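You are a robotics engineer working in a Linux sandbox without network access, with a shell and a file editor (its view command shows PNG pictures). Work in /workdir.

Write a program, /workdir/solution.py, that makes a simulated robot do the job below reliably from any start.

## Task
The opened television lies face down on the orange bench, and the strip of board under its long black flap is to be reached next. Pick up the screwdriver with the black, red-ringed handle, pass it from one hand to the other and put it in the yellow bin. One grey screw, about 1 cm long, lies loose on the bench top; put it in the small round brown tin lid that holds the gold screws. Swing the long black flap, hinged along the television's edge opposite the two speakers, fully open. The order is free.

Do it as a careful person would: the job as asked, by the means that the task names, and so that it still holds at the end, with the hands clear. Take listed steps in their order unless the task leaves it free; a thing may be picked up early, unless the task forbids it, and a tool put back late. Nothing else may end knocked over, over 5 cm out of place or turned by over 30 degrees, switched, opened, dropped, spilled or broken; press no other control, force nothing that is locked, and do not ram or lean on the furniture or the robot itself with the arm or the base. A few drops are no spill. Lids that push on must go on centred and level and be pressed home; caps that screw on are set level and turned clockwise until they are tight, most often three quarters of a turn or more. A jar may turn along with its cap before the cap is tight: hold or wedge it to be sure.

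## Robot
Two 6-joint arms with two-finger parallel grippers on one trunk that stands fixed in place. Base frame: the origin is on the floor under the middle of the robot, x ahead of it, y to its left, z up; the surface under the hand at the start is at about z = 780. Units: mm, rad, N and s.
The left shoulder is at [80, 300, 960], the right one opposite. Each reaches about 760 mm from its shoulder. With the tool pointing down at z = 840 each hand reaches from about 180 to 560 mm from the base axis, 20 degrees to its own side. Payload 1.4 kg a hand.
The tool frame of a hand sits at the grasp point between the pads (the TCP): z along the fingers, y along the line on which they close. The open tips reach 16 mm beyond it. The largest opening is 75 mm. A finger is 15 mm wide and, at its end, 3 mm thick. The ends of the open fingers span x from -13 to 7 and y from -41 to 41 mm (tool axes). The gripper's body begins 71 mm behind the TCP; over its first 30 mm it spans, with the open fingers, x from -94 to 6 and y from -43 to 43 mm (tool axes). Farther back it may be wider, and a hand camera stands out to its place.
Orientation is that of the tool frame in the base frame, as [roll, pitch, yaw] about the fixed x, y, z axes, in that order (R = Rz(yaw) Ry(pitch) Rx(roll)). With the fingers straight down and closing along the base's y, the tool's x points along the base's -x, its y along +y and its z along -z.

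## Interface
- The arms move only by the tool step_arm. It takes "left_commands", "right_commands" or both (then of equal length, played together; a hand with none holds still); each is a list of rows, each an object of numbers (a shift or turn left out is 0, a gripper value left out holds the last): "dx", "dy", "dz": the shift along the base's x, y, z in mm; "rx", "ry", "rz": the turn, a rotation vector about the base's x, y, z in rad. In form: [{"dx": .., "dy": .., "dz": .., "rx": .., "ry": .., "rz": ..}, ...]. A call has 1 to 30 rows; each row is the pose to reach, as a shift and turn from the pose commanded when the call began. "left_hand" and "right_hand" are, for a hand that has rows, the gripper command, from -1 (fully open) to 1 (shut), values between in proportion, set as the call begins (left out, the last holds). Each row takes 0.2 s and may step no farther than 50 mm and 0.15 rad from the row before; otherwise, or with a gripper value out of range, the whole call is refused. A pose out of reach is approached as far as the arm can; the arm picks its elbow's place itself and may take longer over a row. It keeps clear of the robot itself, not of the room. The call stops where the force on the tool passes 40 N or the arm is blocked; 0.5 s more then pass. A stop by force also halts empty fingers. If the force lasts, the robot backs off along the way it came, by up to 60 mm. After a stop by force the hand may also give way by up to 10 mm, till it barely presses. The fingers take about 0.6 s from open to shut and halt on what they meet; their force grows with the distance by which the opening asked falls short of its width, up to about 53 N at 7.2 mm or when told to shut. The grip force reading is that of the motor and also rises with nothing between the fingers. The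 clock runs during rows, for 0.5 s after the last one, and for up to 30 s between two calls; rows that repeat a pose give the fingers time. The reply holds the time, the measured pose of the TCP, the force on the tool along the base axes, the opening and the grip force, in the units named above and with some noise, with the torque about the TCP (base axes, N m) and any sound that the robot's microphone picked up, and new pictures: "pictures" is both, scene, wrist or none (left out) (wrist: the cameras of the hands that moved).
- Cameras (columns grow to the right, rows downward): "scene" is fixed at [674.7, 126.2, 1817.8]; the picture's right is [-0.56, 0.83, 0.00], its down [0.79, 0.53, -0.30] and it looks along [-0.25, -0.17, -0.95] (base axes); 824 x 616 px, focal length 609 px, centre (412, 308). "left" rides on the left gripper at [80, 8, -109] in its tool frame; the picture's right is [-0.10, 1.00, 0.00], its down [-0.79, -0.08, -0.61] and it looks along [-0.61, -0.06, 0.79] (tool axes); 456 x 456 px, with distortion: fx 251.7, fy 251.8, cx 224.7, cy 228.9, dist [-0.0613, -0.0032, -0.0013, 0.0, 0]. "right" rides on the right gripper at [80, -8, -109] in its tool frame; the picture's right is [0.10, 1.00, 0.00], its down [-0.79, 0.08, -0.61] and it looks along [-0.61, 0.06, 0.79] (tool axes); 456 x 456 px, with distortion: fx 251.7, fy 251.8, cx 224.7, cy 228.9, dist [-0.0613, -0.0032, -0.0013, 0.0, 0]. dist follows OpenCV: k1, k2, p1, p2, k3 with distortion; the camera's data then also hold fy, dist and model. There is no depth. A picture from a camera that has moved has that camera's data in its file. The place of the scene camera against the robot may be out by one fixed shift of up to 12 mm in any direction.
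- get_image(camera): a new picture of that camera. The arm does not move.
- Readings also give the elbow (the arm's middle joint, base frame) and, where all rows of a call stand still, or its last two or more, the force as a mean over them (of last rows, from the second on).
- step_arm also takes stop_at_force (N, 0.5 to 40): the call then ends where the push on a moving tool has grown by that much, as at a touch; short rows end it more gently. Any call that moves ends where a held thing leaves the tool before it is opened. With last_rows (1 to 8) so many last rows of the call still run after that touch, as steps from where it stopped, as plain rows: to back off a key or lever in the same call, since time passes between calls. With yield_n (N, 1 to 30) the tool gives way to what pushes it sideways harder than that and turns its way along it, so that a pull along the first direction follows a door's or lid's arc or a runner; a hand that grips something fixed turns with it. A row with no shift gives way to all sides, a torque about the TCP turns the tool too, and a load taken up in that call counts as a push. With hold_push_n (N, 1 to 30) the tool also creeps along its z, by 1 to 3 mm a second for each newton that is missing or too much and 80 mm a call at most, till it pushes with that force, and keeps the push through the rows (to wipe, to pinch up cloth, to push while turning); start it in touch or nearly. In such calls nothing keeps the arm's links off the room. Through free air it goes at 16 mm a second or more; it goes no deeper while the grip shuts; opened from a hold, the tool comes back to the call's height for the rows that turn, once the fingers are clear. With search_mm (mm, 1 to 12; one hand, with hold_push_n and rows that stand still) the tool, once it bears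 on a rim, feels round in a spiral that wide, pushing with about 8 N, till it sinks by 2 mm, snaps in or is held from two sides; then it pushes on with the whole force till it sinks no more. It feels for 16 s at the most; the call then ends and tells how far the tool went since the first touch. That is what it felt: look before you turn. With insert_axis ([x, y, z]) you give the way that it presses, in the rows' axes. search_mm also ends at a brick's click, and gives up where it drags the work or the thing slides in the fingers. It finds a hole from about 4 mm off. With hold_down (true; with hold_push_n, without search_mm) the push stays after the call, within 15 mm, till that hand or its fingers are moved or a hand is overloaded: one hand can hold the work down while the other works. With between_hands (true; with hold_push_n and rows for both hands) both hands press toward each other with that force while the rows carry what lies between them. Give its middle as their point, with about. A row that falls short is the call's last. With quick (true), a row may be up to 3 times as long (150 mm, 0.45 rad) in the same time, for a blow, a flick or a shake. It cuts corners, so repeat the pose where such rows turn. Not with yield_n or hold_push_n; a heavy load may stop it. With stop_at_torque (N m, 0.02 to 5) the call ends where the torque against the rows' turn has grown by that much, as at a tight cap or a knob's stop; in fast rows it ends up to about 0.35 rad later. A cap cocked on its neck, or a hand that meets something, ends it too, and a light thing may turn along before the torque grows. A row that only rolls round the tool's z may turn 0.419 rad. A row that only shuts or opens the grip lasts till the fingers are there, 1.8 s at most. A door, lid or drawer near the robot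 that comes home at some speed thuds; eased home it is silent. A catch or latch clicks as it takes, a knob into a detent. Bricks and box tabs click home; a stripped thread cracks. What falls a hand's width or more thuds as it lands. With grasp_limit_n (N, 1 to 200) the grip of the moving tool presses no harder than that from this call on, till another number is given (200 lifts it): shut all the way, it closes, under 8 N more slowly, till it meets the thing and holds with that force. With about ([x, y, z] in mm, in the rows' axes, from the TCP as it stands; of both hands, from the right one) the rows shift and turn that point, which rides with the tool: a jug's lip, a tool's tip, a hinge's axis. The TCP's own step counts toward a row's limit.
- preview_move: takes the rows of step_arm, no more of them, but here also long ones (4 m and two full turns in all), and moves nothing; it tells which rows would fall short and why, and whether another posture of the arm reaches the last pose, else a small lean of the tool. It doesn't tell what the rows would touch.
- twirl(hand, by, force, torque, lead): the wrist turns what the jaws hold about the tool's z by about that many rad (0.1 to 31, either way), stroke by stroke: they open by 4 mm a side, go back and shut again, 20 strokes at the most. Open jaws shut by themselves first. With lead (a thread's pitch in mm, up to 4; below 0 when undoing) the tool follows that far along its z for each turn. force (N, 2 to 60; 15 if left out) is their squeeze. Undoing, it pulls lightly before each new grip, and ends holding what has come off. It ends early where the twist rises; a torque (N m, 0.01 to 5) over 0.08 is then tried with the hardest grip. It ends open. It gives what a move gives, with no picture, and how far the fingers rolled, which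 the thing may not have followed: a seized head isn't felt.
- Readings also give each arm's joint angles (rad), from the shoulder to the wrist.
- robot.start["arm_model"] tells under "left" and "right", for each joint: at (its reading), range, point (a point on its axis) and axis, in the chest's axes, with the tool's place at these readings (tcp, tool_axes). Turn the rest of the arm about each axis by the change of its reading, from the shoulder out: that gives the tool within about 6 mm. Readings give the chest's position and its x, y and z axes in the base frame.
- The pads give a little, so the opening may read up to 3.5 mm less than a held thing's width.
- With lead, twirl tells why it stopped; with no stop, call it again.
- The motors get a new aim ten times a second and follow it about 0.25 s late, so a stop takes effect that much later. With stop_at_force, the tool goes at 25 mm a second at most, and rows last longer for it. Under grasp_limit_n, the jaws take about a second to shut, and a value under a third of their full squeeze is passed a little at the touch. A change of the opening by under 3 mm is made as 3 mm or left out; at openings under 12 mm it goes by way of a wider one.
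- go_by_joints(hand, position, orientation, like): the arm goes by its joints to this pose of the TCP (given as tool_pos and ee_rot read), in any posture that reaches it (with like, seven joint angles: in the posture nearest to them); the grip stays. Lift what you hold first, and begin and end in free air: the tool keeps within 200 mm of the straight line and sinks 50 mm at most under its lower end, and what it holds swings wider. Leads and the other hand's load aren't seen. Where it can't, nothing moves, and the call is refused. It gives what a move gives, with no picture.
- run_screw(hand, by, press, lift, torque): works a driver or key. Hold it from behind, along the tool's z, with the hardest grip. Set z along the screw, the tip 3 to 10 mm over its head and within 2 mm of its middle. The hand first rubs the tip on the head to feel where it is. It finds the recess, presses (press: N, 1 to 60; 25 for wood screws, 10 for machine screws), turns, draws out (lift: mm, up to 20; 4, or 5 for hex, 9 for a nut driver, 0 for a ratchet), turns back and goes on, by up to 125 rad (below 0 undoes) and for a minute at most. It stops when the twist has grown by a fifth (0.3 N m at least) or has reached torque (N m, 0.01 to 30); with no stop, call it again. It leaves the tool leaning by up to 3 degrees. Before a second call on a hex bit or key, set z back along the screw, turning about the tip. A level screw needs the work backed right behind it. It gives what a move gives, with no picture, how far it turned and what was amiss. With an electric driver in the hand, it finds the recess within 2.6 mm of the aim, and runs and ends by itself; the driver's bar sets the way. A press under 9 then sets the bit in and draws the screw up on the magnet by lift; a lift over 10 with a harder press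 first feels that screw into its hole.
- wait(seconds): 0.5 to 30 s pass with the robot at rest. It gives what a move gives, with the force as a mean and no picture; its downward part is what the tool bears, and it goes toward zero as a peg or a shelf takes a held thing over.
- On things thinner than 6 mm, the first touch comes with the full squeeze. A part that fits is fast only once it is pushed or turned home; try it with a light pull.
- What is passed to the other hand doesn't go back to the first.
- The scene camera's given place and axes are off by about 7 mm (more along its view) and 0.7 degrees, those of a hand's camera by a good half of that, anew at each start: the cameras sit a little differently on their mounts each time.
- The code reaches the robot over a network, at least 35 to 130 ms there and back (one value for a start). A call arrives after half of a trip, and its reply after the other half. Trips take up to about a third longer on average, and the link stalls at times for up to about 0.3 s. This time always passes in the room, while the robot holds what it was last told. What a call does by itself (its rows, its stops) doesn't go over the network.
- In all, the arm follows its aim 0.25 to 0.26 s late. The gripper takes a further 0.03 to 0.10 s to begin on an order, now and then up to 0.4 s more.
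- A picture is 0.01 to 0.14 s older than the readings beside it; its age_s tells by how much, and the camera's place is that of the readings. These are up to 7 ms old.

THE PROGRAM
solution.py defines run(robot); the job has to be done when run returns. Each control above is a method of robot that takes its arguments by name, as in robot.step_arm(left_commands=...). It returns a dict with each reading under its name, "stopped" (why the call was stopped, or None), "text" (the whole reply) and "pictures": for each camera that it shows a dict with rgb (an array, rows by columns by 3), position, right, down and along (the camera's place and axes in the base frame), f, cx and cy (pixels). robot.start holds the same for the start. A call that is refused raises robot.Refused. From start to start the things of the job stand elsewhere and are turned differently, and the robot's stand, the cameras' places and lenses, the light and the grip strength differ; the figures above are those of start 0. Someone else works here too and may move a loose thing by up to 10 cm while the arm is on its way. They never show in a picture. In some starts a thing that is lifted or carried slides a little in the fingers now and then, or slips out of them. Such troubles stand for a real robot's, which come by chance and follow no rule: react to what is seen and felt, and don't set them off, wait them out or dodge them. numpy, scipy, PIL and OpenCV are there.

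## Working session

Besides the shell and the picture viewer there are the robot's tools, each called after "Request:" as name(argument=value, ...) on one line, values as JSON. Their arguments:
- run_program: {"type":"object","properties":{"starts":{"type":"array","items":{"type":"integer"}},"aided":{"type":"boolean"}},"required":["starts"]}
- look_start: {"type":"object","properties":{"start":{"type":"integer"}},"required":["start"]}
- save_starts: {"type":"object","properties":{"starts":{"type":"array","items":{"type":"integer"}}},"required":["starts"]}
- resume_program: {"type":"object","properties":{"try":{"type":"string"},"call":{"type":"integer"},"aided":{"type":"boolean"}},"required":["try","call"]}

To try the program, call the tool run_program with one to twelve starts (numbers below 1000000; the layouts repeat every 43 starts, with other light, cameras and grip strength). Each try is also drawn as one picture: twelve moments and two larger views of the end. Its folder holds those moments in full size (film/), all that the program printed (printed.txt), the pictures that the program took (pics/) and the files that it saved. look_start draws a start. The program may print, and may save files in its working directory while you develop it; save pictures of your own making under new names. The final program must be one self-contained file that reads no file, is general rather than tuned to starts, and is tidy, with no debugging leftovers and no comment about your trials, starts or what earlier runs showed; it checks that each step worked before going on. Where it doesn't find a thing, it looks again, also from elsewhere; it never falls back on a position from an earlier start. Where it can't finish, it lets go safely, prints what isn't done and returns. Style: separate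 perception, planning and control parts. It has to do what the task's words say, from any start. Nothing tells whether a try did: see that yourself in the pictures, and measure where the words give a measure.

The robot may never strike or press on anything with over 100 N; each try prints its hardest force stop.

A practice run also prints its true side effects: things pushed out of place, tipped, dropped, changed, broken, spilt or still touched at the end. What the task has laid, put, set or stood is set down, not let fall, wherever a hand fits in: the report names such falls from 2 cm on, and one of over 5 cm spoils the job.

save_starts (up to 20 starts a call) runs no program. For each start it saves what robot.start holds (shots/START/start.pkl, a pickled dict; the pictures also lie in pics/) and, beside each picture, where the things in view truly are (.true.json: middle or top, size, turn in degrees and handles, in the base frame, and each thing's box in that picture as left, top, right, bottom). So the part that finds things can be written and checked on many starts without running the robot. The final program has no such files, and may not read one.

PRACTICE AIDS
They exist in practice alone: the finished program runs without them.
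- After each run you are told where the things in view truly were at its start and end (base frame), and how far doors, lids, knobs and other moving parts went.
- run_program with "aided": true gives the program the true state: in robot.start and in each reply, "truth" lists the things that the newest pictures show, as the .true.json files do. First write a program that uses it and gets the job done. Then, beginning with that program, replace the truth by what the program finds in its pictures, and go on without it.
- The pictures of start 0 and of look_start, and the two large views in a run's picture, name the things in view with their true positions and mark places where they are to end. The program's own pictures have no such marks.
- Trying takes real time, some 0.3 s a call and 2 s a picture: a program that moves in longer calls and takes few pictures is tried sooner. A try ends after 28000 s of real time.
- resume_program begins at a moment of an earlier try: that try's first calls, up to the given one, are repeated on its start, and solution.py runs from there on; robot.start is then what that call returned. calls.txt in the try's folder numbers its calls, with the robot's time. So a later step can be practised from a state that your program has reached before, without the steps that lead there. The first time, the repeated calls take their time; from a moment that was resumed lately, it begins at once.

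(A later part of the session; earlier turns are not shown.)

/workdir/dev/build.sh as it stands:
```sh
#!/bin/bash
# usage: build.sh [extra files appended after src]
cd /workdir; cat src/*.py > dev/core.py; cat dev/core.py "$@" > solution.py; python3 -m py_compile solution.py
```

```bash
cd /workdir; cat src/d_planning.py src/e_control.py
```

```text
# =================================================================================================
# Planning
# =================================================================================================

@dataclass(frozen=True)
class Block:
    """An upright box that reaches down without end; its pose is the middle of its top."""
    pose: Pose
    half_length: float
    half_width: float

    @staticmethod
    def on(frame, x, y, top, half_length, half_width):
        middle = frame.apply([x, y, 0])
        return Block(Pose(np.array([*middle[:2], top]), frame.R), half_length, half_width)

    def distance(self, points):
        local = self.pose.local(points)
        beyond = np.c_[abs(local[:, :2]) - [self.half_length, self.half_width], local[:, 2]]
        return np.linalg.norm(np.maximum(beyond, 0), axis=1) + np.minimum(beyond.max(1), 0)


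class Layout:
    """Where the things were last seen, and the room that they take."""

    TELEVISION_TOP = BENCH_Z + 19

    def __init__(self):
        self.flap = self.bin = self.lid = None

    def television(self):
        """Its back, its main board and the row of speakers."""
        if self.flap is None:
            return []
        return [Block.on(self.flap, -172, 0, self.TELEVISION_TOP, 178, 276),
                Block.on(self.flap, -198, -48, BENCH_Z + 46, 90, 96),
                Block.on(self.flap, -318, 0, BENCH_Z + 40, 20, 185)]

    def bin_walls(self):
        if self.bin is None:
            return []
        length, width, wall = Bin.HALF_LENGTH, Bin.HALF_WIDTH, Bin.WALL / 2
        top = BENCH_Z + Bin.HEIGHT
        return [block for side in (-1, 1)
                for block in (Block.on(self.bin, side * (length - wall), 0, top, wall, width),
                              Block.on(self.bin, 0, side * (width - wall), top, length, wall))]

    def blocks(self, with_lid=True):
        bench = Block(Pose.flat([0, 0, BENCH_Z], 0), np.inf, np.inf)
        blocks = [bench] + self.television() + self.bin_walls()
        if with_lid and self.lid is not None:
            blocks += [Block.on(Pose.flat(self.lid, yaw), 0, 0, BENCH_Z + Lid.HEIGHT,
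                                Lid.RADIUS, Lid.RADIUS / 2) for yaw in np.arange(3) * 60 * DEG]
        return blocks

    def floor_at(self, point):
        """The height of the surface under a point: the television's back, or the bench."""
        on_top = any(block.distance([[*point[:2], BENCH_Z]])[0] < 0 for block in self.television())
        return self.TELEVISION_TOP if on_top else BENCH_Z

    def in_bin(self, points):
        local = abs(self.bin.local(points))
        return (local[..., 0] < Bin.HALF_LENGTH) & (local[..., 1] < Bin.HALF_WIDTH)

    def on_open_bench(self, points):
        """Which points lie to the right of the television, and neither in the lid nor the bin."""
        clear = (self.flap.local(points)[..., 1] < Flap.SIDE - 10) & ~self.in_bin(points)
        return clear & (np.linalg.norm((points - self.lid)[..., :2], axis=-1) > Lid.RADIUS + 8)

    def free_spots(self):
        """Places to set something down: the television's bare corner, then the open bench."""
        bench = self.flap.apply(grid([-220, -140], range(-360, -700, -70), [BENCH_Z - Flap.HINGE_Z]))
        corner = self.flap.apply([-220, -215, self.TELEVISION_TOP - Flap.HINGE_Z])
        return [corner, *bench[~self.in_bin(bench)]]


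def spread_over(pieces, spacing=7.0):
    """Points all over convex pieces, their corners among them."""
    points = []
    for corners in pieces:
        for a, b in combinations(corners, 2):
            points.append(np.linspace(a, b, int(np.linalg.norm(b - a) / spacing) + 2))
    points = np.vstack(pieces + points)
    return points[np.unique(np.round(points / spacing), axis=0, return_index=True)[1]]


class Body:
    """A hand with its camera, its wrist and its load, as points in the tool frame."""

    CAMERA = np.array([80.0, 0, -109])
    FIXED = [grid([70, 104], [-26, 26], [-136, -102]), grid([0, 80], [-12, 12], [-150, -125]),
             np.vstack([circle(65, z, 8) - 44 * X_AXIS for z in (-200, -150)])]
    NEAR_TIP = 35

    def __init__(self, opening, load=()):
        hand, held = spread_over(hand_pieces(opening) + self.FIXED), [np.zeros((0, 3))]
        if load:
            held = [spread_over(list(load))]
        self.points = np.vstack([hand] + held)
        from_tip = np.linalg.norm(self.points - TIP, axis=1)
        self.upper = (from_tip > self.NEAR_TIP + opening / 2) & (np.arange(len(from_tip)) < len(hand))
        self.doubt = 0.03 * from_tip

    def lowest(self, axes):
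        """Height of the lowest point over the middle of the fingers' ends."""
        return float(((self.points - TIP) @ axes[2]).min())

    def landed(self, pose, floor):
        """The pose moved up or down till the lowest point is at the height `floor`."""
        return pose.at_height(floor - self.lowest(pose.R))

    def clearance(self, pose, blocks, may_land=True):
        """The least gap to the blocks; the fingers and the load may land on those beneath them."""
        points = pose.apply(self.points)
        bottom, gaps = points[:, 2].min(), []
        for block in blocks:
            beneath = may_land and block.pose.p[2] < bottom + 3
            chosen = self.upper if beneath else slice(None)
            gaps.append((block.distance(points[chosen]) - self.doubt[chosen]).min())
        return min(gaps)

    def sight(self, pose, blocks):
        """By how much the camera's line of sight to the fingers' ends passes the blocks."""
        line = pose.apply(np.linspace(TIP, self.CAMERA, 40)[3:])
        return min((block.distance(line).min() for block in blocks), default=np.inf)


def best_pose(arm, options, body, blocks, screens=()):
    """Of (cost, pose) options the cheapest one that is clear, in reach and not behind `screens`.

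    One that may graze a block is taken only where there is no other.
    """
    rated = []
    for cost, pose in options:
        gap = body.clearance(pose, blocks)
        if gap > -4:
            cost += max(18 - gap, 0) ** 2 / 40 + 100 * max(2 - gap, 0)
            rated.append((cost + 8 * (body.sight(pose, screens) < 6), pose))
    for _, pose in sorted(rated, key=lambda option: option[0]):
        if arm.reaches(pose) and arm.reaches(pose.at_height(SAFE_Z)):
            return pose
    raise Trouble(f"the {arm.side} hand has no clear way to {np.round(options[0][1].tip)}")


def hover_pose(arm, tip, turn):
    """A pose that looks down from `tip`, turned by `turn` if the arm can, and as upright as it can."""
    for share, lean in product((1, 0), range(0, 55, 5)):
        pose = Pose.of_tip(tip, hand_axes(arm.chain.azimuth(tip) + share * turn, lean * DEG))
        if arm.reaches(pose):
            return pose
    return Pose.of_tip(tip - 60 * heading(arm.chain.azimuth(tip)), pose.R)


def pinch_options(arm, point, opening, depth):
    """Hand poses with `point` between the pads and the fingers' lowest corner `depth` under it."""
    azimuth, options = arm.chain.azimuth(point), []
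    corners = grid([-TIP_HALF_WIDTH, TIP_HALF_WIDTH], [-opening / 2, opening / 2], [0])
    for turn, lean, tilt in product(range(-105, 106, 15), range(-20, 41, 10), range(-20, 21, 10)):
        axes = hand_axes(azimuth + turn * DEG, lean * DEG, tilt * DEG)
        height = -depth - (corners @ axes[2]).min()
        behind = axes[:, 2] * height / axes[2, 2]
        cost = (turn / 90) ** 2 + (lean / 14) ** 2 + (tilt / 8) ** 2
        options.append((cost, Pose.of_tip(point + behind, axes)))
    return options


def handle_grasp(screwdriver, station, axes, beyond=6.5):
    """The pose that has the handle between the pads, `station` mm from its butt."""
    return Pose.of_tip(screwdriver.apply(station * X_AXIS) + beyond * axes[:, 2], axes)


def handle_options(arm, screwdriver, stations):
    """Grasps of a lying screwdriver; `stations` has one for each way round that the hand can be."""
    options = []
    for (way, station), lean, tilt in product(stations.items(), range(-10, 31, 5), range(-25, 26, 5)):
        yaw = yaw_of(-way * screwdriver.R[:, 0])
        turn = wrapped(yaw - arm.chain.azimuth(screwdriver.p)) / DEG
        cost = (turn / 90) ** 2 + (lean / 12) ** 2 + (tilt / 9) ** 2 + 30 * (way < 0)
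        axes = hand_axes(yaw, lean * DEG, tilt * DEG)
        options.append((cost, handle_grasp(screwdriver, station, axes, 6.5 - abs(tilt) / 5)))
    return options


def holding_level(held, station, point, axes):
    """The tool pose for a held screwdriver with its `station` at `point`.

    `axes` are those of a hand that would hold it squarely across its fingers.
    """
    along = held.R[:, 0] * np.sign(held.R[0, 0])
    across = unit(Y_AXIS - along * along[1])
    tool = axes @ np.array([along, across, np.cross(along, across)])
    return Pose(point - tool @ held.apply(station * X_AXIS), tool)


def bin_options(arm, bin, held, body):
    """Tool poses that lay a held screwdriver on the floor of the bin."""
    options = []
    for half_turn, skew, shift, pitch, tilt in product((0, 180), (-20, 0, 20), (-12, 0, 12),
                                                       (-8, 0, 8), (-10, 0, 10)):
        yaw = bin.yaw + (half_turn + skew) * DEG
        turn = wrapped(yaw - arm.chain.azimuth(bin.p)) / DEG
        pose = holding_level(held, Screwdriver.LENGTH / 2, bin.apply(shift * X_AXIS),
                             hand_axes(yaw, pitch * DEG, tilt * DEG))
        cost = (turn / 90) ** 2 + abs(skew) / 20 + abs(shift) / 24 + abs(pitch) / 3 + abs(tilt) / 10
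        options.append((cost, body.landed(pose, BENCH_Z + Bin.WALL)))
    return options


def resting_options(arm, places, held, body):
    """Tool poses that lay a held screwdriver down, best with its tip towards the arm."""
    options = []
    for (rank, place), turn, pitch in product(enumerate(places), range(-110, 111, 10), (0, 10)):
        azimuth = arm.chain.azimuth(place)
        pose = holding_level(held, Screwdriver.HANDLE / 2, place,
                             hand_axes(azimuth + turn * DEG, pitch * DEG))
        away = (pose @ held).R[:, 0] @ heading(azimuth)
        options.append((10 * away + pitch / 5 + rank / 2, body.landed(pose, place[2])))
    return options


@dataclass(frozen=True)
class Handover:
    """Both hands hold the handle from above, each tilted to its own side, at its two ends."""
    giver: Pose
    taker_axes: np.ndarray

    TILT, TAKER_LEAN = 55 * DEG, 25 * DEG
    HEIGHT = BENCH_Z + 68

    @classmethod
    def plan(cls, giver, taker, layout, held, station):
        """Over the bare part of the television, low and as far from its edge as the arms allow."""
        body, blocks = Body(giver.opening, giver.load), layout.blocks()
        middle = layout.flap.apply([-200, -215, 0])
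        for back, pitch, rise in product(range(0, 160, 20), (0, 10), (0, 20, 40)):
            point = np.array([middle[0] - back, middle[1], cls.HEIGHT + rise])
            giver_axes, taker_axes = (rotation(-Y_AXIS * pitch * DEG) @ hand_axes(0, 0, side * cls.TILT)
                                      for side in (-1, 1))
            pose = holding_level(held, Screwdriver.HANDLE / 2, point, giver_axes)
            taker_axes = taker_axes @ rotation(-Y_AXIS * cls.TAKER_LEAN)
            grasp = handle_grasp(pose @ held, station, taker_axes)
            if (giver.reaches(pose) and taker.reaches(grasp)
                    and body.clearance(pose, blocks, may_land=False) > 12
                    and Body(FULL_OPENING / 2).clearance(grasp, blocks, may_land=False) > 12):
                return cls(pose, taker_axes)
        raise Trouble("the hands have no clear place to meet")


def travel_height(body, start, goal, blocks, least):
    """The lowest height of the fingers' ends, from `least` up, at which the way between is clear."""
    way = [start.towards(goal, share) for share in np.linspace(0, 1, 12)]
    for height in np.arange(least, SAFE_Z, 10):
        if all(body.clearance(pose.at_height(height), blocks, may_land=False) > 10 for pose in way):
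            return height
    return SAFE_Z


# =================================================================================================
# Control
# =================================================================================================

class Trouble(Exception):
    """A step that did not work out."""


class Halted(Trouble):
    """The robot ended a move by itself."""


def succeeds(action, *arguments, **options):
    """Does something, and reports rather than raises what goes wrong."""
    try:
        action(*arguments, **options)
    except Exception as trouble:
        print(f"{type(trouble).__name__}: {trouble}")
        return False
    return True


class Arm:
    """Moves one arm to true poses, against its joints' friction and reading errors."""

    FRICTION = np.array([4, 13, 10, 7, 3, 5]) * 1e-3     # how far each joint trails its command
    STILL = 0.0006                                       # joint changes below this are left out
    MOST_ROWS, LONGEST_ROW = 30, 36
    TOUCH_STEP = 2.0

    def __init__(self, rig, side):
        self.rig, self.side = rig, side
        self.chain = rig.map.chains[side]
        self.posture = Posture(self.chain.home)
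        self.sense()
        self.command = self.posture.q
        self.friction, self.sag = self.FRICTION.copy(), np.zeros(6)
        self.drive = np.zeros(6)                         # the way each joint was last driven
        self.shut, self.load = False, []

    def reading(self, name):
        return self.rig.readings[f"{self.side}_{name}"]

    def read_pose(self):
        return Pose(np.array(self.reading("tool_pos"), float),
                    Rotation.from_euler("xyz", self.reading("ee_rot")).as_matrix())

    def sense(self):
        q = np.array(self.reading("joint angles"))[Chain.JOINTS]
        tool, read = self.chain.pose(q), self.read_pose()
        miss = np.r_[read.p - tool.p, rotation_vector(read.R @ tool.R.T)]
        weights = np.repeat([1 / 0.1, 1 / 0.0005], 3)
        J = weights[:, None] * self.chain.jacobian(q)
        q = q + np.linalg.solve(J.T @ J + np.eye(6) / 0.001 ** 2, J.T @ (weights * miss))
        self.posture = self.posture.moved_to(q)

    @property
    def opening(self):
        return float(self.reading("opening"))

    @property
    def holding(self):
        return self.shut and self.opening > 0.8

    @property
    def force(self):
        readings = self.rig.readings
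        return np.array(readings.get(f"{self.side}_mean force", self.reading("contact_force")))

    @property
    def error(self):
        return self.rig.map.joint_error(self.side, self.posture)

    @property
    def pose(self):
        return self.chain.pose(self.posture.q + self.error)

    def solve(self, goal):
        """Joint readings that put the tool truly at `goal`, or None."""
        error = self.error
        q = self.chain.solve(goal, self.posture.q, error)
        return self.chain.solve(goal, self.chain.home, error) if q is None else q

    def reaches(self, goal):
        """Whether `goal` is in reach with room to spare for corrections."""
        q = self.solve(goal)
        return q is not None and self.chain.slack(q) > 0.12 and q[2] > 0.75

    def _play(self, targets, **options):
        """Sends joint commands as rows."""
        commands = []
        for a, b in zip([self.command] + targets, targets):
            commands += list(np.linspace(a, b, int(self.chain.distance(a, b) / self.LONGEST_ROW) + 2)[1:])
        for first in range(0, len(commands), self.MOST_ROWS):
            part = commands[first:first + self.MOST_ROWS]
            origin, rows = self.chain.pose(self.command), []
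            for pose in map(self.chain.pose, part):
                change = np.r_[pose.p - origin.p, rotation_vector(pose.R @ origin.R.T)]
                rows.append(dict(zip(("dx", "dy", "dz", "rx", "ry", "rz"), map(float, change))))
            reply = self.rig.call("step_arm", **{f"{self.side}_commands": rows}, **options)
            self.command = part[-1]
            reasons = [reply["stopped"]] + [f"{key}: {reply[key]}" for key in reply if "reach" in key]
            if any(reasons):
                self.command, self.drive = self.posture.q + self.sag, np.zeros(6)
                raise Halted("; ".join(filter(None, reasons)))

    def move(self, goal, speed=130.0, learn=True):
        """Takes the fingers' ends to `goal` on a straight line, at about `speed` mm/s."""
        first, last, error, tip = self.posture.q, self.solve(goal), self.error, self.pose.tip
        if last is None:
            raise Trouble(f"the {self.side} hand cannot reach {np.round(goal.tip)}")
        count = int(max(np.linalg.norm(goal.tip - tip) / 25, abs(last - first).max() / 0.15)) + 2
        shares, corners, posture = np.linspace(0, 1, count), [first], self.posture
        for share in shares[1:]:
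            q = first + share * (last - first)
            pose = Pose.of_tip(tip + share * (goal.tip - tip), self.chain.pose(q + error).R)
            straight = self.chain.solve(pose, q, error)
            corners.append(q if straight is None else straight)
            posture = posture.moved_to(corners[-1])
        change = self.rig.map.joint_error(self.side, posture) - error
        self._follow(corners - np.outer(shares, change), speed, learn)

    def _follow(self, corners, speed, learn):
        """Each joint's command leads it by what friction takes; that is learnt from the readings."""
        lengths = [self.chain.distance(a, b) + 1e-6 for a, b in zip(corners, corners[1:])]
        way = np.r_[0, np.cumsum(lengths)]
        count = int(np.ceil(way[-1] / (0.2 * speed)))
        steps = np.ones(count) if count < 2 else np.r_[0.5, np.ones(count - 1), 0.4, 0.15]
        stations = np.cumsum(steps) / steps.sum() * way[-1]
        path = np.array([np.interp(stations, way, joint) for joint in corners.T]).T

        lead, anchor, sense = self.command - self.posture.q, self.posture.q, np.zeros(6)
        commands = []
        for q in path:
            moves = abs(q - anchor) > self.STILL
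            sense = np.where(moves, np.sign(q - anchor), sense)
            anchor = np.where(moves, q, anchor)
            lead = np.where(moves, self.sag + sense * self.friction, lead)
            commands.append(q + lead)
        self.drive = np.where(sense, sense, self.drive)
        self._play(commands + commands[-1:])
        if learn:
            short = np.clip((corners[-1] - self.posture.q) * abs(sense), -0.02, 0.02)
            self.sag = self.sag + 0.4 * short
            self.friction = np.clip(self.friction + 0.2 * sense * short,
                                    0.3 * self.FRICTION, 2.5 * self.FRICTION)

    def settle(self, goal, tolerance):
        if np.linalg.norm(self.pose.tip - goal.tip) > tolerance:
            self.move(goal, 50)

    def nudge(self, shift):
        """Shifts the command as it stands; returns how far the fingers' ends followed."""
        before = self.chain.pose(self.posture.q).tip
        jacobian = self.chain.jacobian(self.posture.q + self.error, self.pose.tip)
        change = np.linalg.solve(jacobian, np.r_[shift, 0, 0, 0])
        drive = np.where(abs(change) > self.STILL, np.sign(change), self.drive)
        change, self.drive = change + 0.8 * (drive - self.drive) * self.friction, drive
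        self._play([self.command + change] * 2)
        return self.chain.pose(self.posture.q).tip - before

    def creep(self, goal, direction, step):
        """Takes the fingers' ends along a line to the point `goal`; False if they are held back."""
        gains = []
        while (ahead := (goal - self.pose.tip) @ direction) > 0.3 * step:
            aside = goal - self.pose.tip - ahead * direction
            aside *= np.clip(np.linalg.norm(aside) - 0.8, 0, 0.5 * step) / (np.linalg.norm(aside) + 1e-6)
            stride = max(min(step, ahead), step / 2)
            try:
                gains.append(self.nudge(stride * direction + aside) @ direction / stride)
            except Halted:
                return False
            under_way = sum(gains) > 1.2 or len(gains) > 6
            if under_way and len(gains) > 2 and sum(gains[-2:]) < 0.45 and sum(gains[-3:]) < 1.6:
                note('    held back', np.round(gains, 1))
                return False
        return True

    def touch_down(self, most, above=None):
        """Sinks, towards the point `above` if given, till something holds the hand back (True)."""
        tip = self.pose.tip
        x, y, _ = tip if above is None else above
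        return not self.creep(np.array([x, y, tip[2] - most]), -UP, self.TOUCH_STEP)

    def grip(self, opening):
        """Sets the opening; 0 shuts the fingers on what is between them."""
        self.shut, self.load = opening == 0, []
        command = float(np.clip(1 - 2 * opening / FULL_OPENING, -1, 1))
        for _ in range(3):
            if succeeds(self._play, [self.command] * 4, **{f"{self.side}_hand": command}):
                break

    def look(self, register=True):
        picture = self.rig.call("get_image", camera=self.side)["pictures"][self.side]
        pieces = hand_pieces(self.opening) + self.load
        return self.rig.map.add_hand(View(self.side, picture), self.posture, pieces, register)


class Rig:
    """The robot's two arms, its readings and its map."""

    def __init__(self, robot):
        self.robot = robot
        self.readings = dict(robot.start)
        self.map = Map({side: Chain(robot.start, side) for side in ("left", "right")})
        self.left, self.right = self.arms = Arm(self, "left"), Arm(self, "right")
        for arm in self.arms:
            camera = View(arm.side, robot.start["pictures"][arm.side]).pose
            self.map.mounts[arm.side] = arm.read_pose().inverse() @ camera

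    def call(self, control, **arguments):
        try:
            reply = getattr(self.robot, control)(**arguments)
        except self.robot.Refused as refusal:
            raise Trouble(f"{control} was refused: {refusal}") from refusal
        if "t" in reply:
            self.readings = dict(reply)
            for arm in self.arms:
                arm.sense()
        return reply

    def look(self):
        picture = self.call("get_image", camera="scene")["pictures"]["scene"]
        return self.map.add_scene(View("scene", picture))
```

```bash
cd /workdir; cat src/a_geometry.py; cat dev/x3.py dev/x4.py dev/rec.py dev/summ.sh
```

```text
"""Television bench job for a two-armed robot.

The grey screw goes into the tin lid, the screwdriver goes from the left hand to the right and
into the yellow bin, and the television's flap is swung open.

The arms' readings are some degrees off, so each picture is registered to a map of the bench.
That gives the true pose of the hand that took it, and every grasp is steered by such pictures.

Parts: geometry, perception, planning, control, job. Units: mm, rad, N.
"""
from copy import copy
from dataclasses import dataclass, field, replace
from itertools import combinations, permutations, product

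import cv2
import numpy as np
from scipy import ndimage, optimize, sparse
from scipy.spatial import cKDTree
from scipy.spatial.transform import Rotation

# =================================================================================================
# Geometry
# =================================================================================================

DEG = np.pi / 180
X_AXIS, Y_AXIS, UP = np.eye(3)
BENCH_Z = 780.0
SAFE_Z = BENCH_Z + 105                  # fingertips this high pass over everything
LADEN_Z = SAFE_Z + 30                   # the same with a screwdriver in the hand
FULL_OPENING = 75.0
TIP = np.array([0.0, 0.0, 16.0])        # middle of the fingers' ends, in the tool frame
TIP_HALF_WIDTH = 6.5


def unit(vector):
    return np.asarray(vector, float) / np.linalg.norm(vector)


def rotation(vector):
    return cv2.Rodrigues(np.asarray(vector, float))[0]


def rotation_vector(matrix):
    return cv2.Rodrigues(matrix)[0].ravel()


def heading(yaw):
    return np.array([np.cos(yaw), np.sin(yaw), 0.0])


def yaw_of(vector):
    return float(np.arctan2(vector[1], vector[0]))


def wrapped(angle):
    return (angle + np.pi) % (2 * np.pi) - np.pi


def grid(*axes):
    """All combinations of the given coordinates, one point a row."""
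    return np.stack(np.meshgrid(*axes, indexing="ij"), -1).reshape(-1, len(axes)).astype(float)


def hand_axes(yaw, lean=0.0, tilt=0.0):
    """Tool axes of a hand that points down, with its camera on the side away from `yaw`.

    The fingers lean towards `yaw` by `lean` and to the left of it by `tilt`.
    """
    return (rotation(UP * yaw) @ rotation(X_AXIS * tilt) @ rotation(-Y_AXIS * lean)
            @ np.diag([-1.0, 1.0, -1.0]))


@dataclass(frozen=True)
class Pose:
    p: np.ndarray
    R: np.ndarray

    @staticmethod
    def flat(position, yaw):
        return Pose(np.array(position, float), rotation(UP * yaw))

    @staticmethod
    def of_tip(tip, axes):
        """The tool pose that has the fingers' ends at `tip`."""
        return Pose(tip - axes @ TIP, axes)

    def __matmul__(self, other):
        return Pose(self.apply(other.p), self.R @ other.R)

    def apply(self, points):
        return np.asarray(points, float) @ self.R.T + self.p

    def local(self, points):
        return (np.asarray(points, float) - self.p) @ self.R

    def inverse(self):
        return Pose(-self.p @ self.R, self.R.T)

    def shifted(self, shift):
        return Pose(self.p + shift, self.R)

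    def at_height(self, z):
        """The same pose with the fingers' ends at this height."""
        return self.shifted((z - self.tip[2]) * UP)

    def towards(self, other, share):
        turn = rotation_vector(other.R @ self.R.T)
        return Pose(self.p + share * (other.p - self.p), rotation(share * turn) @ self.R)

    @property
    def tip(self):
        return self.apply(TIP)

    @property
    def yaw(self):
        return yaw_of(self.R[:, 0])


class Chain:
    """Kinematics of one arm."""

    JOINTS = [0, 1, 3, 4, 5, 6]
    LIMIT_MARGIN = 0.05
    LEAST_ELBOW_BEND = 0.45
    TURN_WEIGHT = 200.0

    def __init__(self, start, side):
        model = start["arm_model"][side]
        chest = Pose(np.array(start["chest position"]), np.array(start["chest axes"]).T)
        self.home = np.array(model["at"])[self.JOINTS]
        low, high = np.array(model["range"])[self.JOINTS].T
        self.low, self.high = low + self.LIMIT_MARGIN, high - self.LIMIT_MARGIN
        self.low[2] = self.LEAST_ELBOW_BEND
        self.points = chest.apply(np.array(model["point"])[self.JOINTS])
        self.axes = np.array([unit(chest.R @ a) for a in np.array(model["axis"])[self.JOINTS]])
        axes = Rotation.from_matrix(chest.R @ np.array(model["tool_axes"]).T).as_matrix()
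        self.tool = Pose(chest.apply(model["tcp"]), axes)

    def _links(self, q):
        link, axes, points = Pose(np.zeros(3), np.eye(3)), [], []
        for axis, point, angle in zip(self.axes, self.points, q - self.home):
            axes.append(link.R @ axis)
            points.append(link.apply(point))
            turn = rotation(axis * angle)
            link = link @ Pose(point - turn @ point, turn)
        return link @ self.tool, np.array(axes), np.array(points)

    def pose(self, q):
        return self._links(q)[0]

    def jacobian(self, q, point=None):
        """Shift of `point` (else of the TCP) and turn of the tool for each joint."""
        tool, axes, points = self._links(q)
        arms = (tool.p if point is None else point) - points
        return np.vstack([np.cross(axes, arms).T, axes.T])

    def distance(self, a, b):
        """The length of the way between two postures, with turns counted as arcs."""
        start, end = self.pose(a), self.pose(b)
        turn = max(np.linalg.norm(rotation_vector(end.R @ start.R.T)), abs(b - a).max())
        return max(np.linalg.norm(end.p - start.p), 260 * turn)

    def azimuth(self, point):
        """The direction in which the arm reaches out to `point`."""
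        return yaw_of(np.asarray(point) - self.points[0])

    def solve(self, goal, seed=None, error=0.0):
        """Joint readings for the tool pose `goal`, or None; true angles = readings + error."""
        q = np.array(self.home if seed is None else seed)
        weights = np.repeat([1.0, self.TURN_WEIGHT], 3)
        for _ in range(40):
            tool = self.pose(q + error)
            miss = weights * np.r_[goal.p - tool.p, rotation_vector(goal.R @ tool.R.T)]
            if np.linalg.norm(miss) < 0.02:
                return q
            J = weights[:, None] * self.jacobian(q + error)
            step = np.linalg.solve(J.T @ J + 20 * np.eye(6), J.T @ miss)
            step *= min(1.0, 0.4 / np.abs(step).max())
            q, before = np.clip(q + step, self.low, self.high), q
            if np.abs(q - before).max() < 1e-5:
                break
        return None

    def slack(self, q):
        """How far the tightest joint is from its limit."""
        return float(np.minimum(q - self.low, self.high - q).min())


# Sections of a finger from its end to its root: tool z, least and greatest tool x, thickness.
FINGER_END = [[16, -6, 6.5, 2.4], [-13, -28, 4.9, 9.4]]
FINGER_SECTIONS = [[16, -6.5, 6.5, 2.5], [-13, -35, 5.5, 9.5], [-31, -55, 6.5, 17],
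                   [-43, -75, 6.5, 25], [-49, -98, 6.5, 26], [-66, -98, 6.5, 27]]


def finger_piece(sections, side, opening):
    return np.vstack([grid([back, front], side * (opening / 2 + np.array([0, thickness])), [z])
                      for z, back, front, thickness in sections])


def hand_pieces(opening):
    """Corners of the convex pieces of a hand, in the tool frame: fingers, body, motor."""
    pieces = [finger_piece(pair, side, opening)
              for side in (-1, 1) for pair in zip(FINGER_SECTIONS, FINGER_SECTIONS[1:])]
    half_span = opening / 2 + 27
    return pieces + [grid([-98, 6], [-half_span, half_span], [-70, -58]),
                     grid([-96, 6], [-46, 46], [-88, -66]),
                     grid([-96, -14], [-30, 30], [-140, -88])]


import sys; sys.path.insert(0,'/workdir/dev')
from rec import Rec
np.set_printoptions(precision=1,suppress=True,linewidth=200,legacy='1.25')
work=run
def run(robot):
    global note
    r=Rec(robot); f=open('notes.txt','w')
    def note(*a): print(len(r.log),*a,file=f,flush=True)
    import builtins
    global print
    def print(*a,**k):
        if 'file' in k: builtins.print(*a,**k)
        else: builtins.print(len(r.log),*a); builtins.print(len(r.log),*a,file=f)
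    try: work(r)
    finally:
        r.save(); f.close()


import sys,fcntl; sys.path.insert(0,'/workdir/dev')
from rec import Rec
np.set_printoptions(precision=1,suppress=True,linewidth=200,legacy='1.25')
work=run
def pop():
    with open('/workdir/dev/queue.txt','r+') as q:
        fcntl.flock(q,fcntl.LOCK_EX); L=q.read().split('\n'); q.seek(0); q.truncate(); q.write('\n'.join(L[1:])); return L[0].split()
def run(robot):
    global note
    r=Rec(robot); f=open('notes.txt','w')
    def note(*a): print(len(r.log),*a,file=f,flush=True)
    import builtins
    global print
    def print(*a,**k):
        if 'file' in k: builtins.print(*a,**k)
        else: builtins.print(len(r.log),*a); builtins.print(len(r.log),*a,file=f)
    # practice of the recovery: "side:thing:move:share" opens the fingers part way through the n-th move with that thing
    todo=[w.split(':') for w in pop()]; note('scenario',todo); move0=Arm.move; count={}
    def move(s,goal,speed=130.0,learn=True):
        if s.holding:
            key=(s.side,'sd' if s.load else 'screw'); count[key]=count.get(key,0)+1
            for t in todo:
                if (t[0],t[1])==key and int(t[2])==count[key]:
                    todo.remove(t); move0(s,s.pose.towards(goal,float(t[3])),speed,learn)
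                    print('DROP',t,s.pose.tip); load=s.load; s.grip(s.opening+(14 if load else 6)); s.grip(0); s.load=load
                    raise Halted('the held thing left the tool')
        return move0(s,goal,speed,learn)
    Arm.move=move
    try: work(r)
    finally:
        r.save(); f.close()
import pickle, time, traceback
class Rec:
    "records every call, for offline replay"
    def __init__(s,robot):
        s._r=robot; s.start=robot.start; s.Refused=robot.Refused; s.log=[]
    def __getattr__(s,n):
        f=getattr(s._r,n)
        def g(**k):
            o=f(**k); s.log.append((n,k,o)); return o
        return g
    def save(s): pickle.dump((s.start,s.log),open('log.pkl','wb'))
class Replay:
    class Refused(Exception): pass
    class End(BaseException): pass
        s.start,s.log=pickle.load(open(path,'rb')); s.i=0
    def __getattr__(s,n):
        def g(**k):
            if s.i>=len(s.log): raise s.End()
            m,kk,o=s.log[s.i]
            if m!=n: print('replay diverged at',s.i,n,m); raise s.End()
            s.i+=1; return o
        return g
#!/bin/bash
# summ.sh NNN : the lines that matter
for d in /workdir/runs/$1_start*; do echo "== $(basename $d)"; cat $d/notes.txt $d/*/notes.txt 2>/dev/null | grep -h "${3:-Trouble\| specks\| grey\| lies\| bin \|Done\|Not done\|Error}" | cut -c1-${2:-130}; done
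```

```bash
cd /workdir; cat src/b_camera.py
```

```text
# =================================================================================================
# Perception: cameras and the map
# =================================================================================================

@dataclass(frozen=True)
class Area:
    """A raster over the base frame's x (rows) and y (columns)."""
    x0: float
    x1: float
    y0: float
    y1: float
    step: float

    @staticmethod
    def around(point, reach, step):
        return Area(point[0] - reach, point[0] + reach, point[1] - reach, point[1] + reach, step)

    def points(self, z):
        x, y = np.meshgrid(np.arange(self.x0, self.x1, self.step),
                           np.arange(self.y0, self.y1, self.step), indexing="ij")
        return np.stack([x, y, np.full_like(x, z)], -1)

    def holds(self, points):
        x, y = points[..., 0], points[..., 1]
        return (x > self.x0) & (x < self.x1) & (y > self.y0) & (y < self.y1)

    def point(self, row, column, z):
        return np.stack(np.broadcast_arrays(self.x0 + row * self.step,
                                            self.y0 + column * self.step, z), -1).astype(float)


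WORKSPACE = Area(230, 830, -660, 640, 1.0)


class View:
    """One picture with its lens and the best known pose of its camera."""

    def __init__(self, camera, picture):
        self.camera = camera
        self.rgb = np.ascontiguousarray(picture["rgb"], dtype=np.uint8)
        axes = np.array([picture["right"], picture["down"], picture["along"]]).T
        self.pose = Pose(np.array(picture["position"], float),
                         Rotation.from_matrix(axes).as_matrix())
        self.focal = np.array([picture["f"], picture.get("fy", picture["f"])], float)
        self.centre = np.array([picture["cx"], picture["cy"]], float)
        self.distortion = np.array(picture.get("dist", np.zeros(5)), float)
        self.free = np.ones(self.rgb.shape[:2], np.uint8)       # 0 where the own hand is seen
        yellow = cv2.morphologyEx(np.uint8(self.colours.yellow > 0.5), cv2.MORPH_OPEN, disc(2))
        self.yellow_patches = cv2.dilate(yellow, disc(2))

    @property
    def colours(self):
        return Colours(self.rgb)

    def from_tool(self):
        """This hand camera's view with the tool frame in place of the base frame."""
        view = copy(self)
        view.pose = self.tool.inverse() @ self.pose
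        return view

    def project(self, points):
        """Pixels of base-frame points; those far outside the field of view land off the picture."""
        local = self.pose.local(points)
        depth = np.maximum(local[..., 2], 1e-3)
        x, y = local[..., 0] / depth, local[..., 1] / depth
        k1, k2, p1, p2, k3 = self.distortion
        r2 = np.minimum(x * x + y * y, 2.5)
        gain = 1 + r2 * (k1 + r2 * (k2 + r2 * k3))
        bent = np.stack([x * gain + 2 * p1 * x * y + p2 * (r2 + 2 * x * x),
                         y * gain + 2 * p2 * x * y + p1 * (r2 + 2 * y * y)], -1)
        return np.clip(bent * self.focal + self.centre, -1e4, 1e4)

    def slopes(self, pixels):
        """x/z and y/z, in the camera's axes, of the rays through these pixels."""
        lens = np.array([[self.focal[0], 0, self.centre[0]], [0, self.focal[1], self.centre[1]],
                         [0, 0, 1]])
        pixels = np.asarray(pixels, float).reshape(-1, 1, 2)
        return cv2.undistortPoints(pixels, lens, self.distortion).reshape(-1, 2)

    def rays(self, pixels):
        slopes = self.slopes(pixels)
        return np.c_[slopes, np.ones(len(slopes))] @ self.pose.R.T

    def on_plane(self, pixels, z):
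        rays = self.rays(pixels)
        return self.pose.p + rays * ((z - self.pose.p[2]) / rays[:, 2])[:, None]

    def sample(self, image, points, outside=0.0):
        """Values of `image`, which lies over this picture, at a 2-D array of base-frame points."""
        pixels = self.project(points).astype(np.float32)
        return cv2.remap(image, pixels, None, cv2.INTER_LINEAR, borderValue=(outside,) * 4)

    def pixel_size(self, points):
        return np.linalg.norm(np.asarray(points) - self.pose.p, axis=-1) / self.focal[0]

    def outline(self, pieces, margin=0):
        """Mask of the pixels that convex pieces (corners in the base frame) cover."""
        mask = np.zeros(self.rgb.shape[:2], np.uint8)
        for corners in pieces:
            a, b = np.triu_indices(len(corners), 1)
            between = [corners[a] + share * (corners[b] - corners[a]) for share in (0.33, 0.67)]
            points = np.vstack([corners] + between)
            points = points[self.pose.local(points)[:, 2] > 10]
            if len(points) > 2:
                cv2.fillConvexPoly(mask, cv2.convexHull(self.project(points).astype(np.int32)), 1)
        return cv2.dilate(mask, disc(margin)) if margin else mask


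def disc(radius):
    return cv2.getStructuringElement(cv2.MORPH_ELLIPSE, (2 * int(radius) + 1,) * 2)


def blurred(image, sigma):
    return cv2.GaussianBlur(image, (0, 0), sigma)


def ramp(value, low, high):
    return np.clip((value - low) / (high - low), 0, 1)


def band(value, low, high, soft):
    return ramp(value, low - soft, low + soft) * ramp(-value, -high - soft, -high + soft)


class Colours:
    """For each pixel of a picture, how alike it is (0 to 1) to the colours of the scene."""

    def __init__(self, rgb):
        self.rgb = blurred(rgb.astype(np.float32) / 255, 0.7)
        hue, self.saturation, self.value = cv2.split(cv2.cvtColor(self.rgb, cv2.COLOR_RGB2HSV))
        self.hue = (hue + 180) % 360 - 180
        self.light = max(float(np.percentile(self.value, 90)), 0.3)

    @property
    def orange(self):
        return band(self.hue, 9, 28, 2) * ramp(self.saturation, 0.5, 0.6)

    @property
    def wood(self):
        return band(self.hue, 15, 50, 3) * band(self.saturation, 0.17, 0.57, 0.03)

    @property
    def bench(self):
        """Paint or wood, in light or shade."""
        return band(self.hue, 3, 60, 3) * ramp(self.saturation, 0.08, 0.16)

    @property
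    def yellow(self):
        return band(self.hue, 26, 65, 3) * ramp(self.saturation * self.hue / 60, 0.26, 0.36)

    @property
    def brightness(self):
        return self.value / self.light

    @property
    def teal(self):
        return ramp(abs(self.hue), 150, 165) * ramp(self.saturation, 0.35, 0.55)

    @property
    def red(self):
        red, green, blue = cv2.split(self.rgb / self.light)
        return ramp(red - green - 2.5 * np.maximum(green - blue, 0), 0.04, 0.3)


class Outline:
    """Measures how well the outline of a convex body lies on an edge in a picture."""

    SAMPLES = 96

    def __init__(self, view, likeness, free, width):
        self.view, self.width = view, width
        self.image = blurred(np.dstack([likeness, free]).astype(np.float32), 0.7 * width)

    def steps(self, corners):
        """Along the outline: the rise of the likeness on the way in, and whether that is seen."""
        hull = cv2.convexHull(self.view.project(corners).astype(np.float32))[:, 0]
        sides = np.roll(hull, -1, 0) - hull
        lengths = np.linalg.norm(sides, axis=1) + 1e-6
        ends = np.cumsum(lengths)
        stations = (np.arange(self.SAMPLES) + 0.5) / self.SAMPLES * ends[-1]
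        k = np.searchsorted(ends, stations)
        along = sides[k] / lengths[k, None]
        points = hull[k] + along * (stations - ends[k] + lengths[k])[:, None]
        inward = along[:, ::-1] * [-self.width, self.width]
        inside, outside = cv2.remap(self.image, np.float32([points + inward, points - inward]), None,
                                    cv2.INTER_LINEAR)
        return inside[:, 0] - outside[:, 0], ramp(np.minimum(inside[:, 1], outside[:, 1]), 0.6, 1)

    def contrast(self, corners):
        rise, seen = self.steps(corners)
        return float(np.mean(rise * seen))


def climb(score, start, stride):
    """The arguments at the peak of `score` next to `start`, and the peak's height."""
    simplex = np.vstack([start, start + stride * np.eye(len(start))])
    best = optimize.minimize(lambda x: -score(x), start, method="Nelder-Mead",
                             options=dict(initial_simplex=simplex, xatol=stride / 25, fatol=1))
    return best.x, -best.fun


def measure_mount(views, mount):
    """The camera's pose in the tool frame, from the open fingers' dark ends in its pictures."""
    lens = copy(views[0])
    darkness = np.max([view.rgb.max(2) for view in views], 0) / -100
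    tips = [finger_piece(FINGER_END, side, FULL_OPENING) for side in (-1, 1)]

    def changed(change):
        return Pose(mount.p + change[:3], mount.R @ rotation(UP * change[3] / 40))

    def score(change):
        lens.pose = changed(change)
        return sum(map(outline.contrast, tips)) - 1e-4 * change @ change

    change = np.zeros(4)
    for width in (6, 3, 1.5):
        outline = Outline(lens, darkness, np.ones_like(darkness), width)
        change, _ = climb(score, change, width / 2)
    return changed(change)


def bench_front(view):
    """A point on the bench's front edge: a bare strip of wood lies before the orange paint."""
    area, strip_width = Area(200, 560, -600, -40, 2.0), 72
    share = view.sample(view.colours.orange, area.points(BENCH_Z)).mean(1)
    row = ndimage.gaussian_filter1d(share, 3, order=1).argmax()
    return area.point(row, 150, BENCH_Z) - strip_width * X_AXIS


@dataclass(frozen=True)
class Posture:
    """An arm's joint readings, and the history that decides where in its play each joint is."""
    q: np.ndarray
    flank: np.ndarray = field(default_factory=lambda: np.zeros(6))
    travel: np.ndarray = field(default_factory=lambda: np.zeros(6))

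    def moved_to(self, q):
        change = q - self.q
        return Posture(q, np.clip(self.flank + change / 0.005, -1, 1), self.travel + abs(change))


class Features:
    """Key points of a view, found in the picture as it looks from straight above."""

    HEIGHT = BENCH_Z + 5
    HAND_RANGE = 430
    BARE_FROM = -40             # left of this y lies the television, which warm light makes look wooden

    def __init__(self, view):
        area = WORKSPACE
        if view.camera != "scene":
            x, y = view.pose.p[:2]
            reach = self.HAND_RANGE
            area = Area(max(area.x0, x - reach), min(area.x1, x + reach),
                        max(area.y0, y - reach), min(area.y1, y + reach), 0.8)
        plane = area.points(self.HEIGHT)
        usable = view.sample(view.free & ~view.yellow_patches, plane)
        if view.camera != "scene":
            usable[np.linalg.norm(plane - view.pose.p, axis=-1) > self.HAND_RANGE] = 0
        left, top, width, height = cv2.boundingRect(usable)
        self.places, self.descriptors = np.zeros((0, 3)), np.zeros((0, 128), np.float32)
        if min(width, height) > 30:
            window = np.s_[top:top + height, left:left + width]
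            grey = view.sample(cv2.cvtColor(view.rgb, cv2.COLOR_RGB2GRAY), plane[window])
            mask = cv2.erode(usable[window], disc(6), borderValue=0)
            keys, found = cv2.SIFT_create(2500, contrastThreshold=0.012).detectAndCompute(grey, mask)
            if keys:
                columns, rows = np.array([key.pt for key in keys]).T - 0.25
                self.places = area.point(rows + top, columns + left, self.HEIGHT)
                self.descriptors = np.sqrt(found / found.sum(1, keepdims=True))
        self.landmarks = np.full(len(self.places), -1)
        self.slopes, self.on_bench = np.zeros((0, 2)), np.zeros(0, bool)
        if len(self.places):
            self.slopes = view.slopes(view.project(self.places))
            colours = view.colours
            share = blurred(colours.orange + colours.wood, 7)
            self.on_bench = ((view.sample(share, self.places[None])[0] > 0.8)
                             & (self.places[:, 1] < self.BARE_FROM))

    def matches(self, other, gate, front):
        """Index pairs of alike points, behind x = `front`, on one of up to two common planes."""
        if min(len(self.places), len(other.places)) < 12:
            return np.zeros((0, 2), int)
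        mine, theirs = self.places[:, :2], other.places[:, :2]
        likeness = self.descriptors @ other.descriptors.T
        for axis in (0, 1):
            likeness[abs(mine[:, None, axis] - theirs[None, :, axis]) > gate] = 0
        likeness[:, theirs[:, 0] < front] = 0
        i, j = np.arange(len(mine)), likeness.argmax(1)
        pairs = np.c_[i, j][(likeness.argmax(0)[j] == i) & (likeness[i, j] > 0.88)]
        kept = [pairs[:0]]
        for _ in range(2):
            if len(pairs) < 12:
                break
            warp, inliers = cv2.findHomography(mine[pairs[:, 0]], theirs[pairs[:, 1]],
                                               cv2.RANSAC, 2.5)
            if warp is None or inliers.sum() < 12:
                break
            inliers = inliers.ravel() > 0
            kept.append(pairs[inliers])
            pairs = pairs[~inliers]
        return np.vstack(kept)


class Map:
    """Landmarks and camera poses, adjusted together.

    Each view has six unknowns: the errors of its arm's joint readings, or the shift and turn of
    the scene camera. Their prior ties the views of one arm together, so that the same model also
    predicts the error for postures from which no picture was taken.
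    """

    OFFSET = np.array([0.7, 0.6, 0.7, 2.5, 2.5, 3.5]) * DEG      # fixed for a run
    PLAY = np.array([0.15, 0.2, 0.2, 0.2, 0.4, 0.2]) * DEG       # follows the last motion
    DRIFT = np.array([0.12, 0.15, 0.15, 0.2, 0.3, 0.2]) * DEG    # wanders as the joint travels
    DRIFT_TRAVEL = 0.15
    JITTER = 0.04 * DEG
    SCENE_ERROR = np.array([10, 10, 14, 0.7 * DEG, 0.7 * DEG, 0.7 * DEG])
    PIXEL_NOISE = 0.5
    PAIRS_PER_VIEW = 5
    MATCHES_PER_PAIR = 90

    def __init__(self, chains):
        self.chains = chains
        self.mounts, self.calibrated = {}, set()
        self.views = []
        self.landmarks = np.zeros((0, 3))
        self.on_bench = np.zeros(0, bool)
        self.random = np.random.default_rng(0)

    def _covariance(self, a, b):
        """For each joint, the covariance of its reading errors at two lists of postures."""
        flank_a, flank_b = (np.array([p.flank for p in ps]).T for ps in (a, b))
        travel_a, travel_b = (np.array([p.travel for p in ps]).T for ps in (a, b))
        apart = abs(travel_a[:, :, None] - travel_b[:, None])
        offset, play, drift = (s[:, None, None] ** 2 for s in (self.OFFSET, self.PLAY, self.DRIFT))
        return (offset + play * flank_a[:, :, None] * flank_b[:, None]
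                + drift * np.exp(-apart / self.DRIFT_TRAVEL))

    def _information(self, views):
        postures = [view.posture for view in views]
        return np.linalg.inv(self._covariance(postures, postures)
                             + self.JITTER ** 2 * np.eye(len(views)))

    def views_of(self, camera):
        return [view for view in self.views if view.camera == camera]

    def joint_error(self, side, posture):
        """True minus read joint angles that are to be expected in this posture."""
        views = self.views_of(side)
        if not views:
            return np.zeros(6)
        link = self._covariance([posture], [view.posture for view in views])[:, 0]
        errors = np.array([view.error for view in views]).T
        return np.einsum("jn,jnm,jm->j", link, self._information(views), errors)

    def _place(self, view):
        """Sets the view's pose from its error; returns how the pose changes with the error."""
        if view.camera == "scene":
            view.pose = Pose(view.given.p + view.error[:3], rotation(view.error[3:]) @ view.given.R)
            return np.eye(6)
        chain, q = self.chains[view.camera], view.posture.q + view.error
        view.tool = chain.pose(q)
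        view.pose = view.tool @ self.mounts[view.camera]
        return chain.jacobian(q, view.pose.p)

    def add_scene(self, view):
        """The scene camera is fixed: only its first picture enters the map."""
        known = self.views_of("scene")
        if known:
            view.pose = known[0].pose
        else:
            view.given, view.error = view.pose, np.zeros(6)
            self._front = view.pose.local(bench_front(view))
            self._register(view)
        return view

    @property
    def front(self):
        """The x of the bench's front edge."""
        return self.views_of("scene")[0].pose.apply(self._front)[0]

    def add_hand(self, view, posture, pieces, register=True):
        """Places a hand camera's picture; `pieces` are the hand and its load, in the tool frame."""
        view.posture, view.pieces = posture, pieces
        view.error = self.joint_error(view.camera, posture)
        self._place(view)
        self._mask(view)
        if register:
            self._register(view)
        return view

    def _mask(self, view):
        margin = 2 if view.camera in self.calibrated else 15
        view.free = 1 - view.outline([view.tool.apply(piece) for piece in view.pieces], margin)

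    def calibrate(self, side):
        """Corrects a hand camera's mount from the pictures so far, all with the hand open."""
        self.mounts[side] = measure_mount(self.views_of(side), self.mounts[side])
        self.calibrated.add(side)
        self.adjust()
        for view in self.views_of(side):
            self._place(view)
            self._mask(view)

    def _register(self, view):
        view.features = new = Features(view)
        gate = 35 if len(self.views_of(view.camera)) > 1 else 70
        for other in self._neighbours(view):
            old = other.features
            pairs = self.random.permutation(new.matches(old, gate, self.front + 8))
            pairs = pairs[new.landmarks[pairs[:, 0]] < 0]
            order = np.argsort(-1 * (old.landmarks[pairs[:, 1]] >= 0) - old.on_bench[pairs[:, 1]],
                               kind="stable")
            mine, theirs = pairs[order][:self.MATCHES_PER_PAIR].T
            fresh = theirs[old.landmarks[theirs] < 0]
            old.landmarks[fresh] = len(self.landmarks) + np.arange(len(fresh))
            self.landmarks = np.vstack([self.landmarks, old.places[fresh]])
            self.on_bench = np.r_[self.on_bench, old.on_bench[fresh]]
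            new.landmarks[mine] = old.landmarks[theirs]
        self.views.append(view)
        self.adjust()

    def _neighbours(self, view):
        """Earlier views that show much the same, the scene camera's among them."""
        places = view.features.places
        if not len(places):
            return []
        hands = [other for other in self.views
                 if other.camera != "scene" and len(other.features.places)]
        tree = cKDTree(places)
        shared = [np.isfinite(tree.query(other.features.places, distance_upper_bound=12)[0]).sum()
                  / (150 + np.linalg.norm(other.pose.p - view.pose.p)) for other in hands]
        best = [hands[k] for k in np.argsort(shared)[::-1][:self.PAIRS_PER_VIEW]]
        return self.views_of("scene") + best

    def adjust(self):
        """Robust Gauss-Newton over all view errors and landmarks."""
        if not len(self.landmarks):
            return
        seen = [view.features.landmarks >= 0 for view in self.views]
        owner = np.concatenate([np.full(s.sum(), k) for k, s in enumerate(seen)])
        mark = np.concatenate([v.features.landmarks[s] for v, s in zip(self.views, seen)])
        slopes = np.vstack([v.features.slopes[s] for v, s in zip(self.views, seen)])
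        prior = self._prior()
        for tolerance in (30, 8, 3, 1.5, 1.5):
            self._step(owner, mark, slopes, prior, np.where(owner == len(seen) - 1, tolerance,
                                                            min(tolerance, 3)))
        for view in self.views:
            self._place(view)
            known = view.features.landmarks >= 0
            rays = np.c_[view.features.slopes, np.ones(len(known))] @ view.pose.R.T
            reach = (Features.HEIGHT - view.pose.p[2]) / rays[:, 2]
            view.features.places = view.pose.p + rays * reach[:, None]

    def _prior(self):
        prior = np.zeros((len(self.views), 6, len(self.views), 6))
        for camera in {view.camera for view in self.views}:
            index = [k for k, view in enumerate(self.views) if view.camera == camera]
            blocks = (self.SCENE_ERROR[:, None, None] ** -2.0 if camera == "scene"
                      else self._information(self.views_of(camera)))
            for joint, block in enumerate(blocks):
                prior[:, joint, :, joint][np.ix_(index, index)] = block
        return prior.reshape(6 * len(self.views), -1)

    def _step(self, owner, mark, slopes, prior, tolerance):
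        motion = np.array([self._place(view) for view in self.views])[owner]
        axes = np.array([view.pose.R for view in self.views])[owner]
        scale = np.array([view.focal[0] for view in self.views])[owner] / self.PIXEL_NOISE
        arm = self.landmarks[mark] - np.array([view.pose.p for view in self.views])[owner]
        local = np.einsum("ni,nij->nj", arm, axes)
        depth = np.maximum(local[:, 2:], 20)
        miss = (local[:, :2] / depth - slopes) * scale[:, None]
        weight = 1 / np.sqrt(1 + (miss ** 2).sum(1) / tolerance ** 2)
        by_point = (axes[:, :, :2] - axes[:, :, 2:] * (local[:, :2] / depth)[:, None]).swapaxes(1, 2)
        by_point = by_point * (scale * weight / depth[:, 0])[:, None, None]
        by_view = np.concatenate([-by_point, np.cross(by_point, arm[:, None])], 2) @ motion
        miss = (miss * weight[:, None]).ravel()

        rows, count = np.arange(len(mark) + 1), len(self.landmarks)
        A = sparse.bsr_array((by_view, owner, rows), shape=(len(miss), len(prior))).tocsr()
        B = sparse.bsr_array((by_point, mark, rows), shape=(len(miss), 3 * count)).tocsr()
        height = self.landmarks[:, 2] - np.where(self.on_bench, BENCH_Z, BENCH_Z + 15)
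        stiffness = np.where(self.on_bench, 1 / (0.3 ** 2 + height ** 2 / 4), 1 / 150 ** 2)
        blocks = np.zeros((count, 3, 3)) + 1e-6 * np.eye(3)
        np.add.at(blocks, mark, by_point.swapaxes(1, 2) @ by_point)
        blocks[:, 2, 2] += stiffness
        pull = B.T @ miss + np.outer(stiffness * height, UP).ravel()
        inverse = sparse.bsr_array((np.linalg.inv(blocks), np.arange(count), np.arange(count + 1)))
        coupling = A.T @ B
        reduced = coupling @ inverse.tocsr()
        errors = np.concatenate([view.error for view in self.views])
        step = -np.linalg.solve((A.T @ A - reduced @ coupling.T).toarray() + prior,
                                A.T @ miss + prior @ errors - reduced @ pull)
        self.landmarks = self.landmarks - (inverse @ (pull + coupling.T @ step)).reshape(-1, 3)
        for view, change in zip(self.views, step.reshape(-1, 6)):
            view.error = view.error + change
```

```bash
cd /workdir; dev/build.sh dev/x3.py; wc solution.py
```

```text
  2250  11217 101239 solution.py
```

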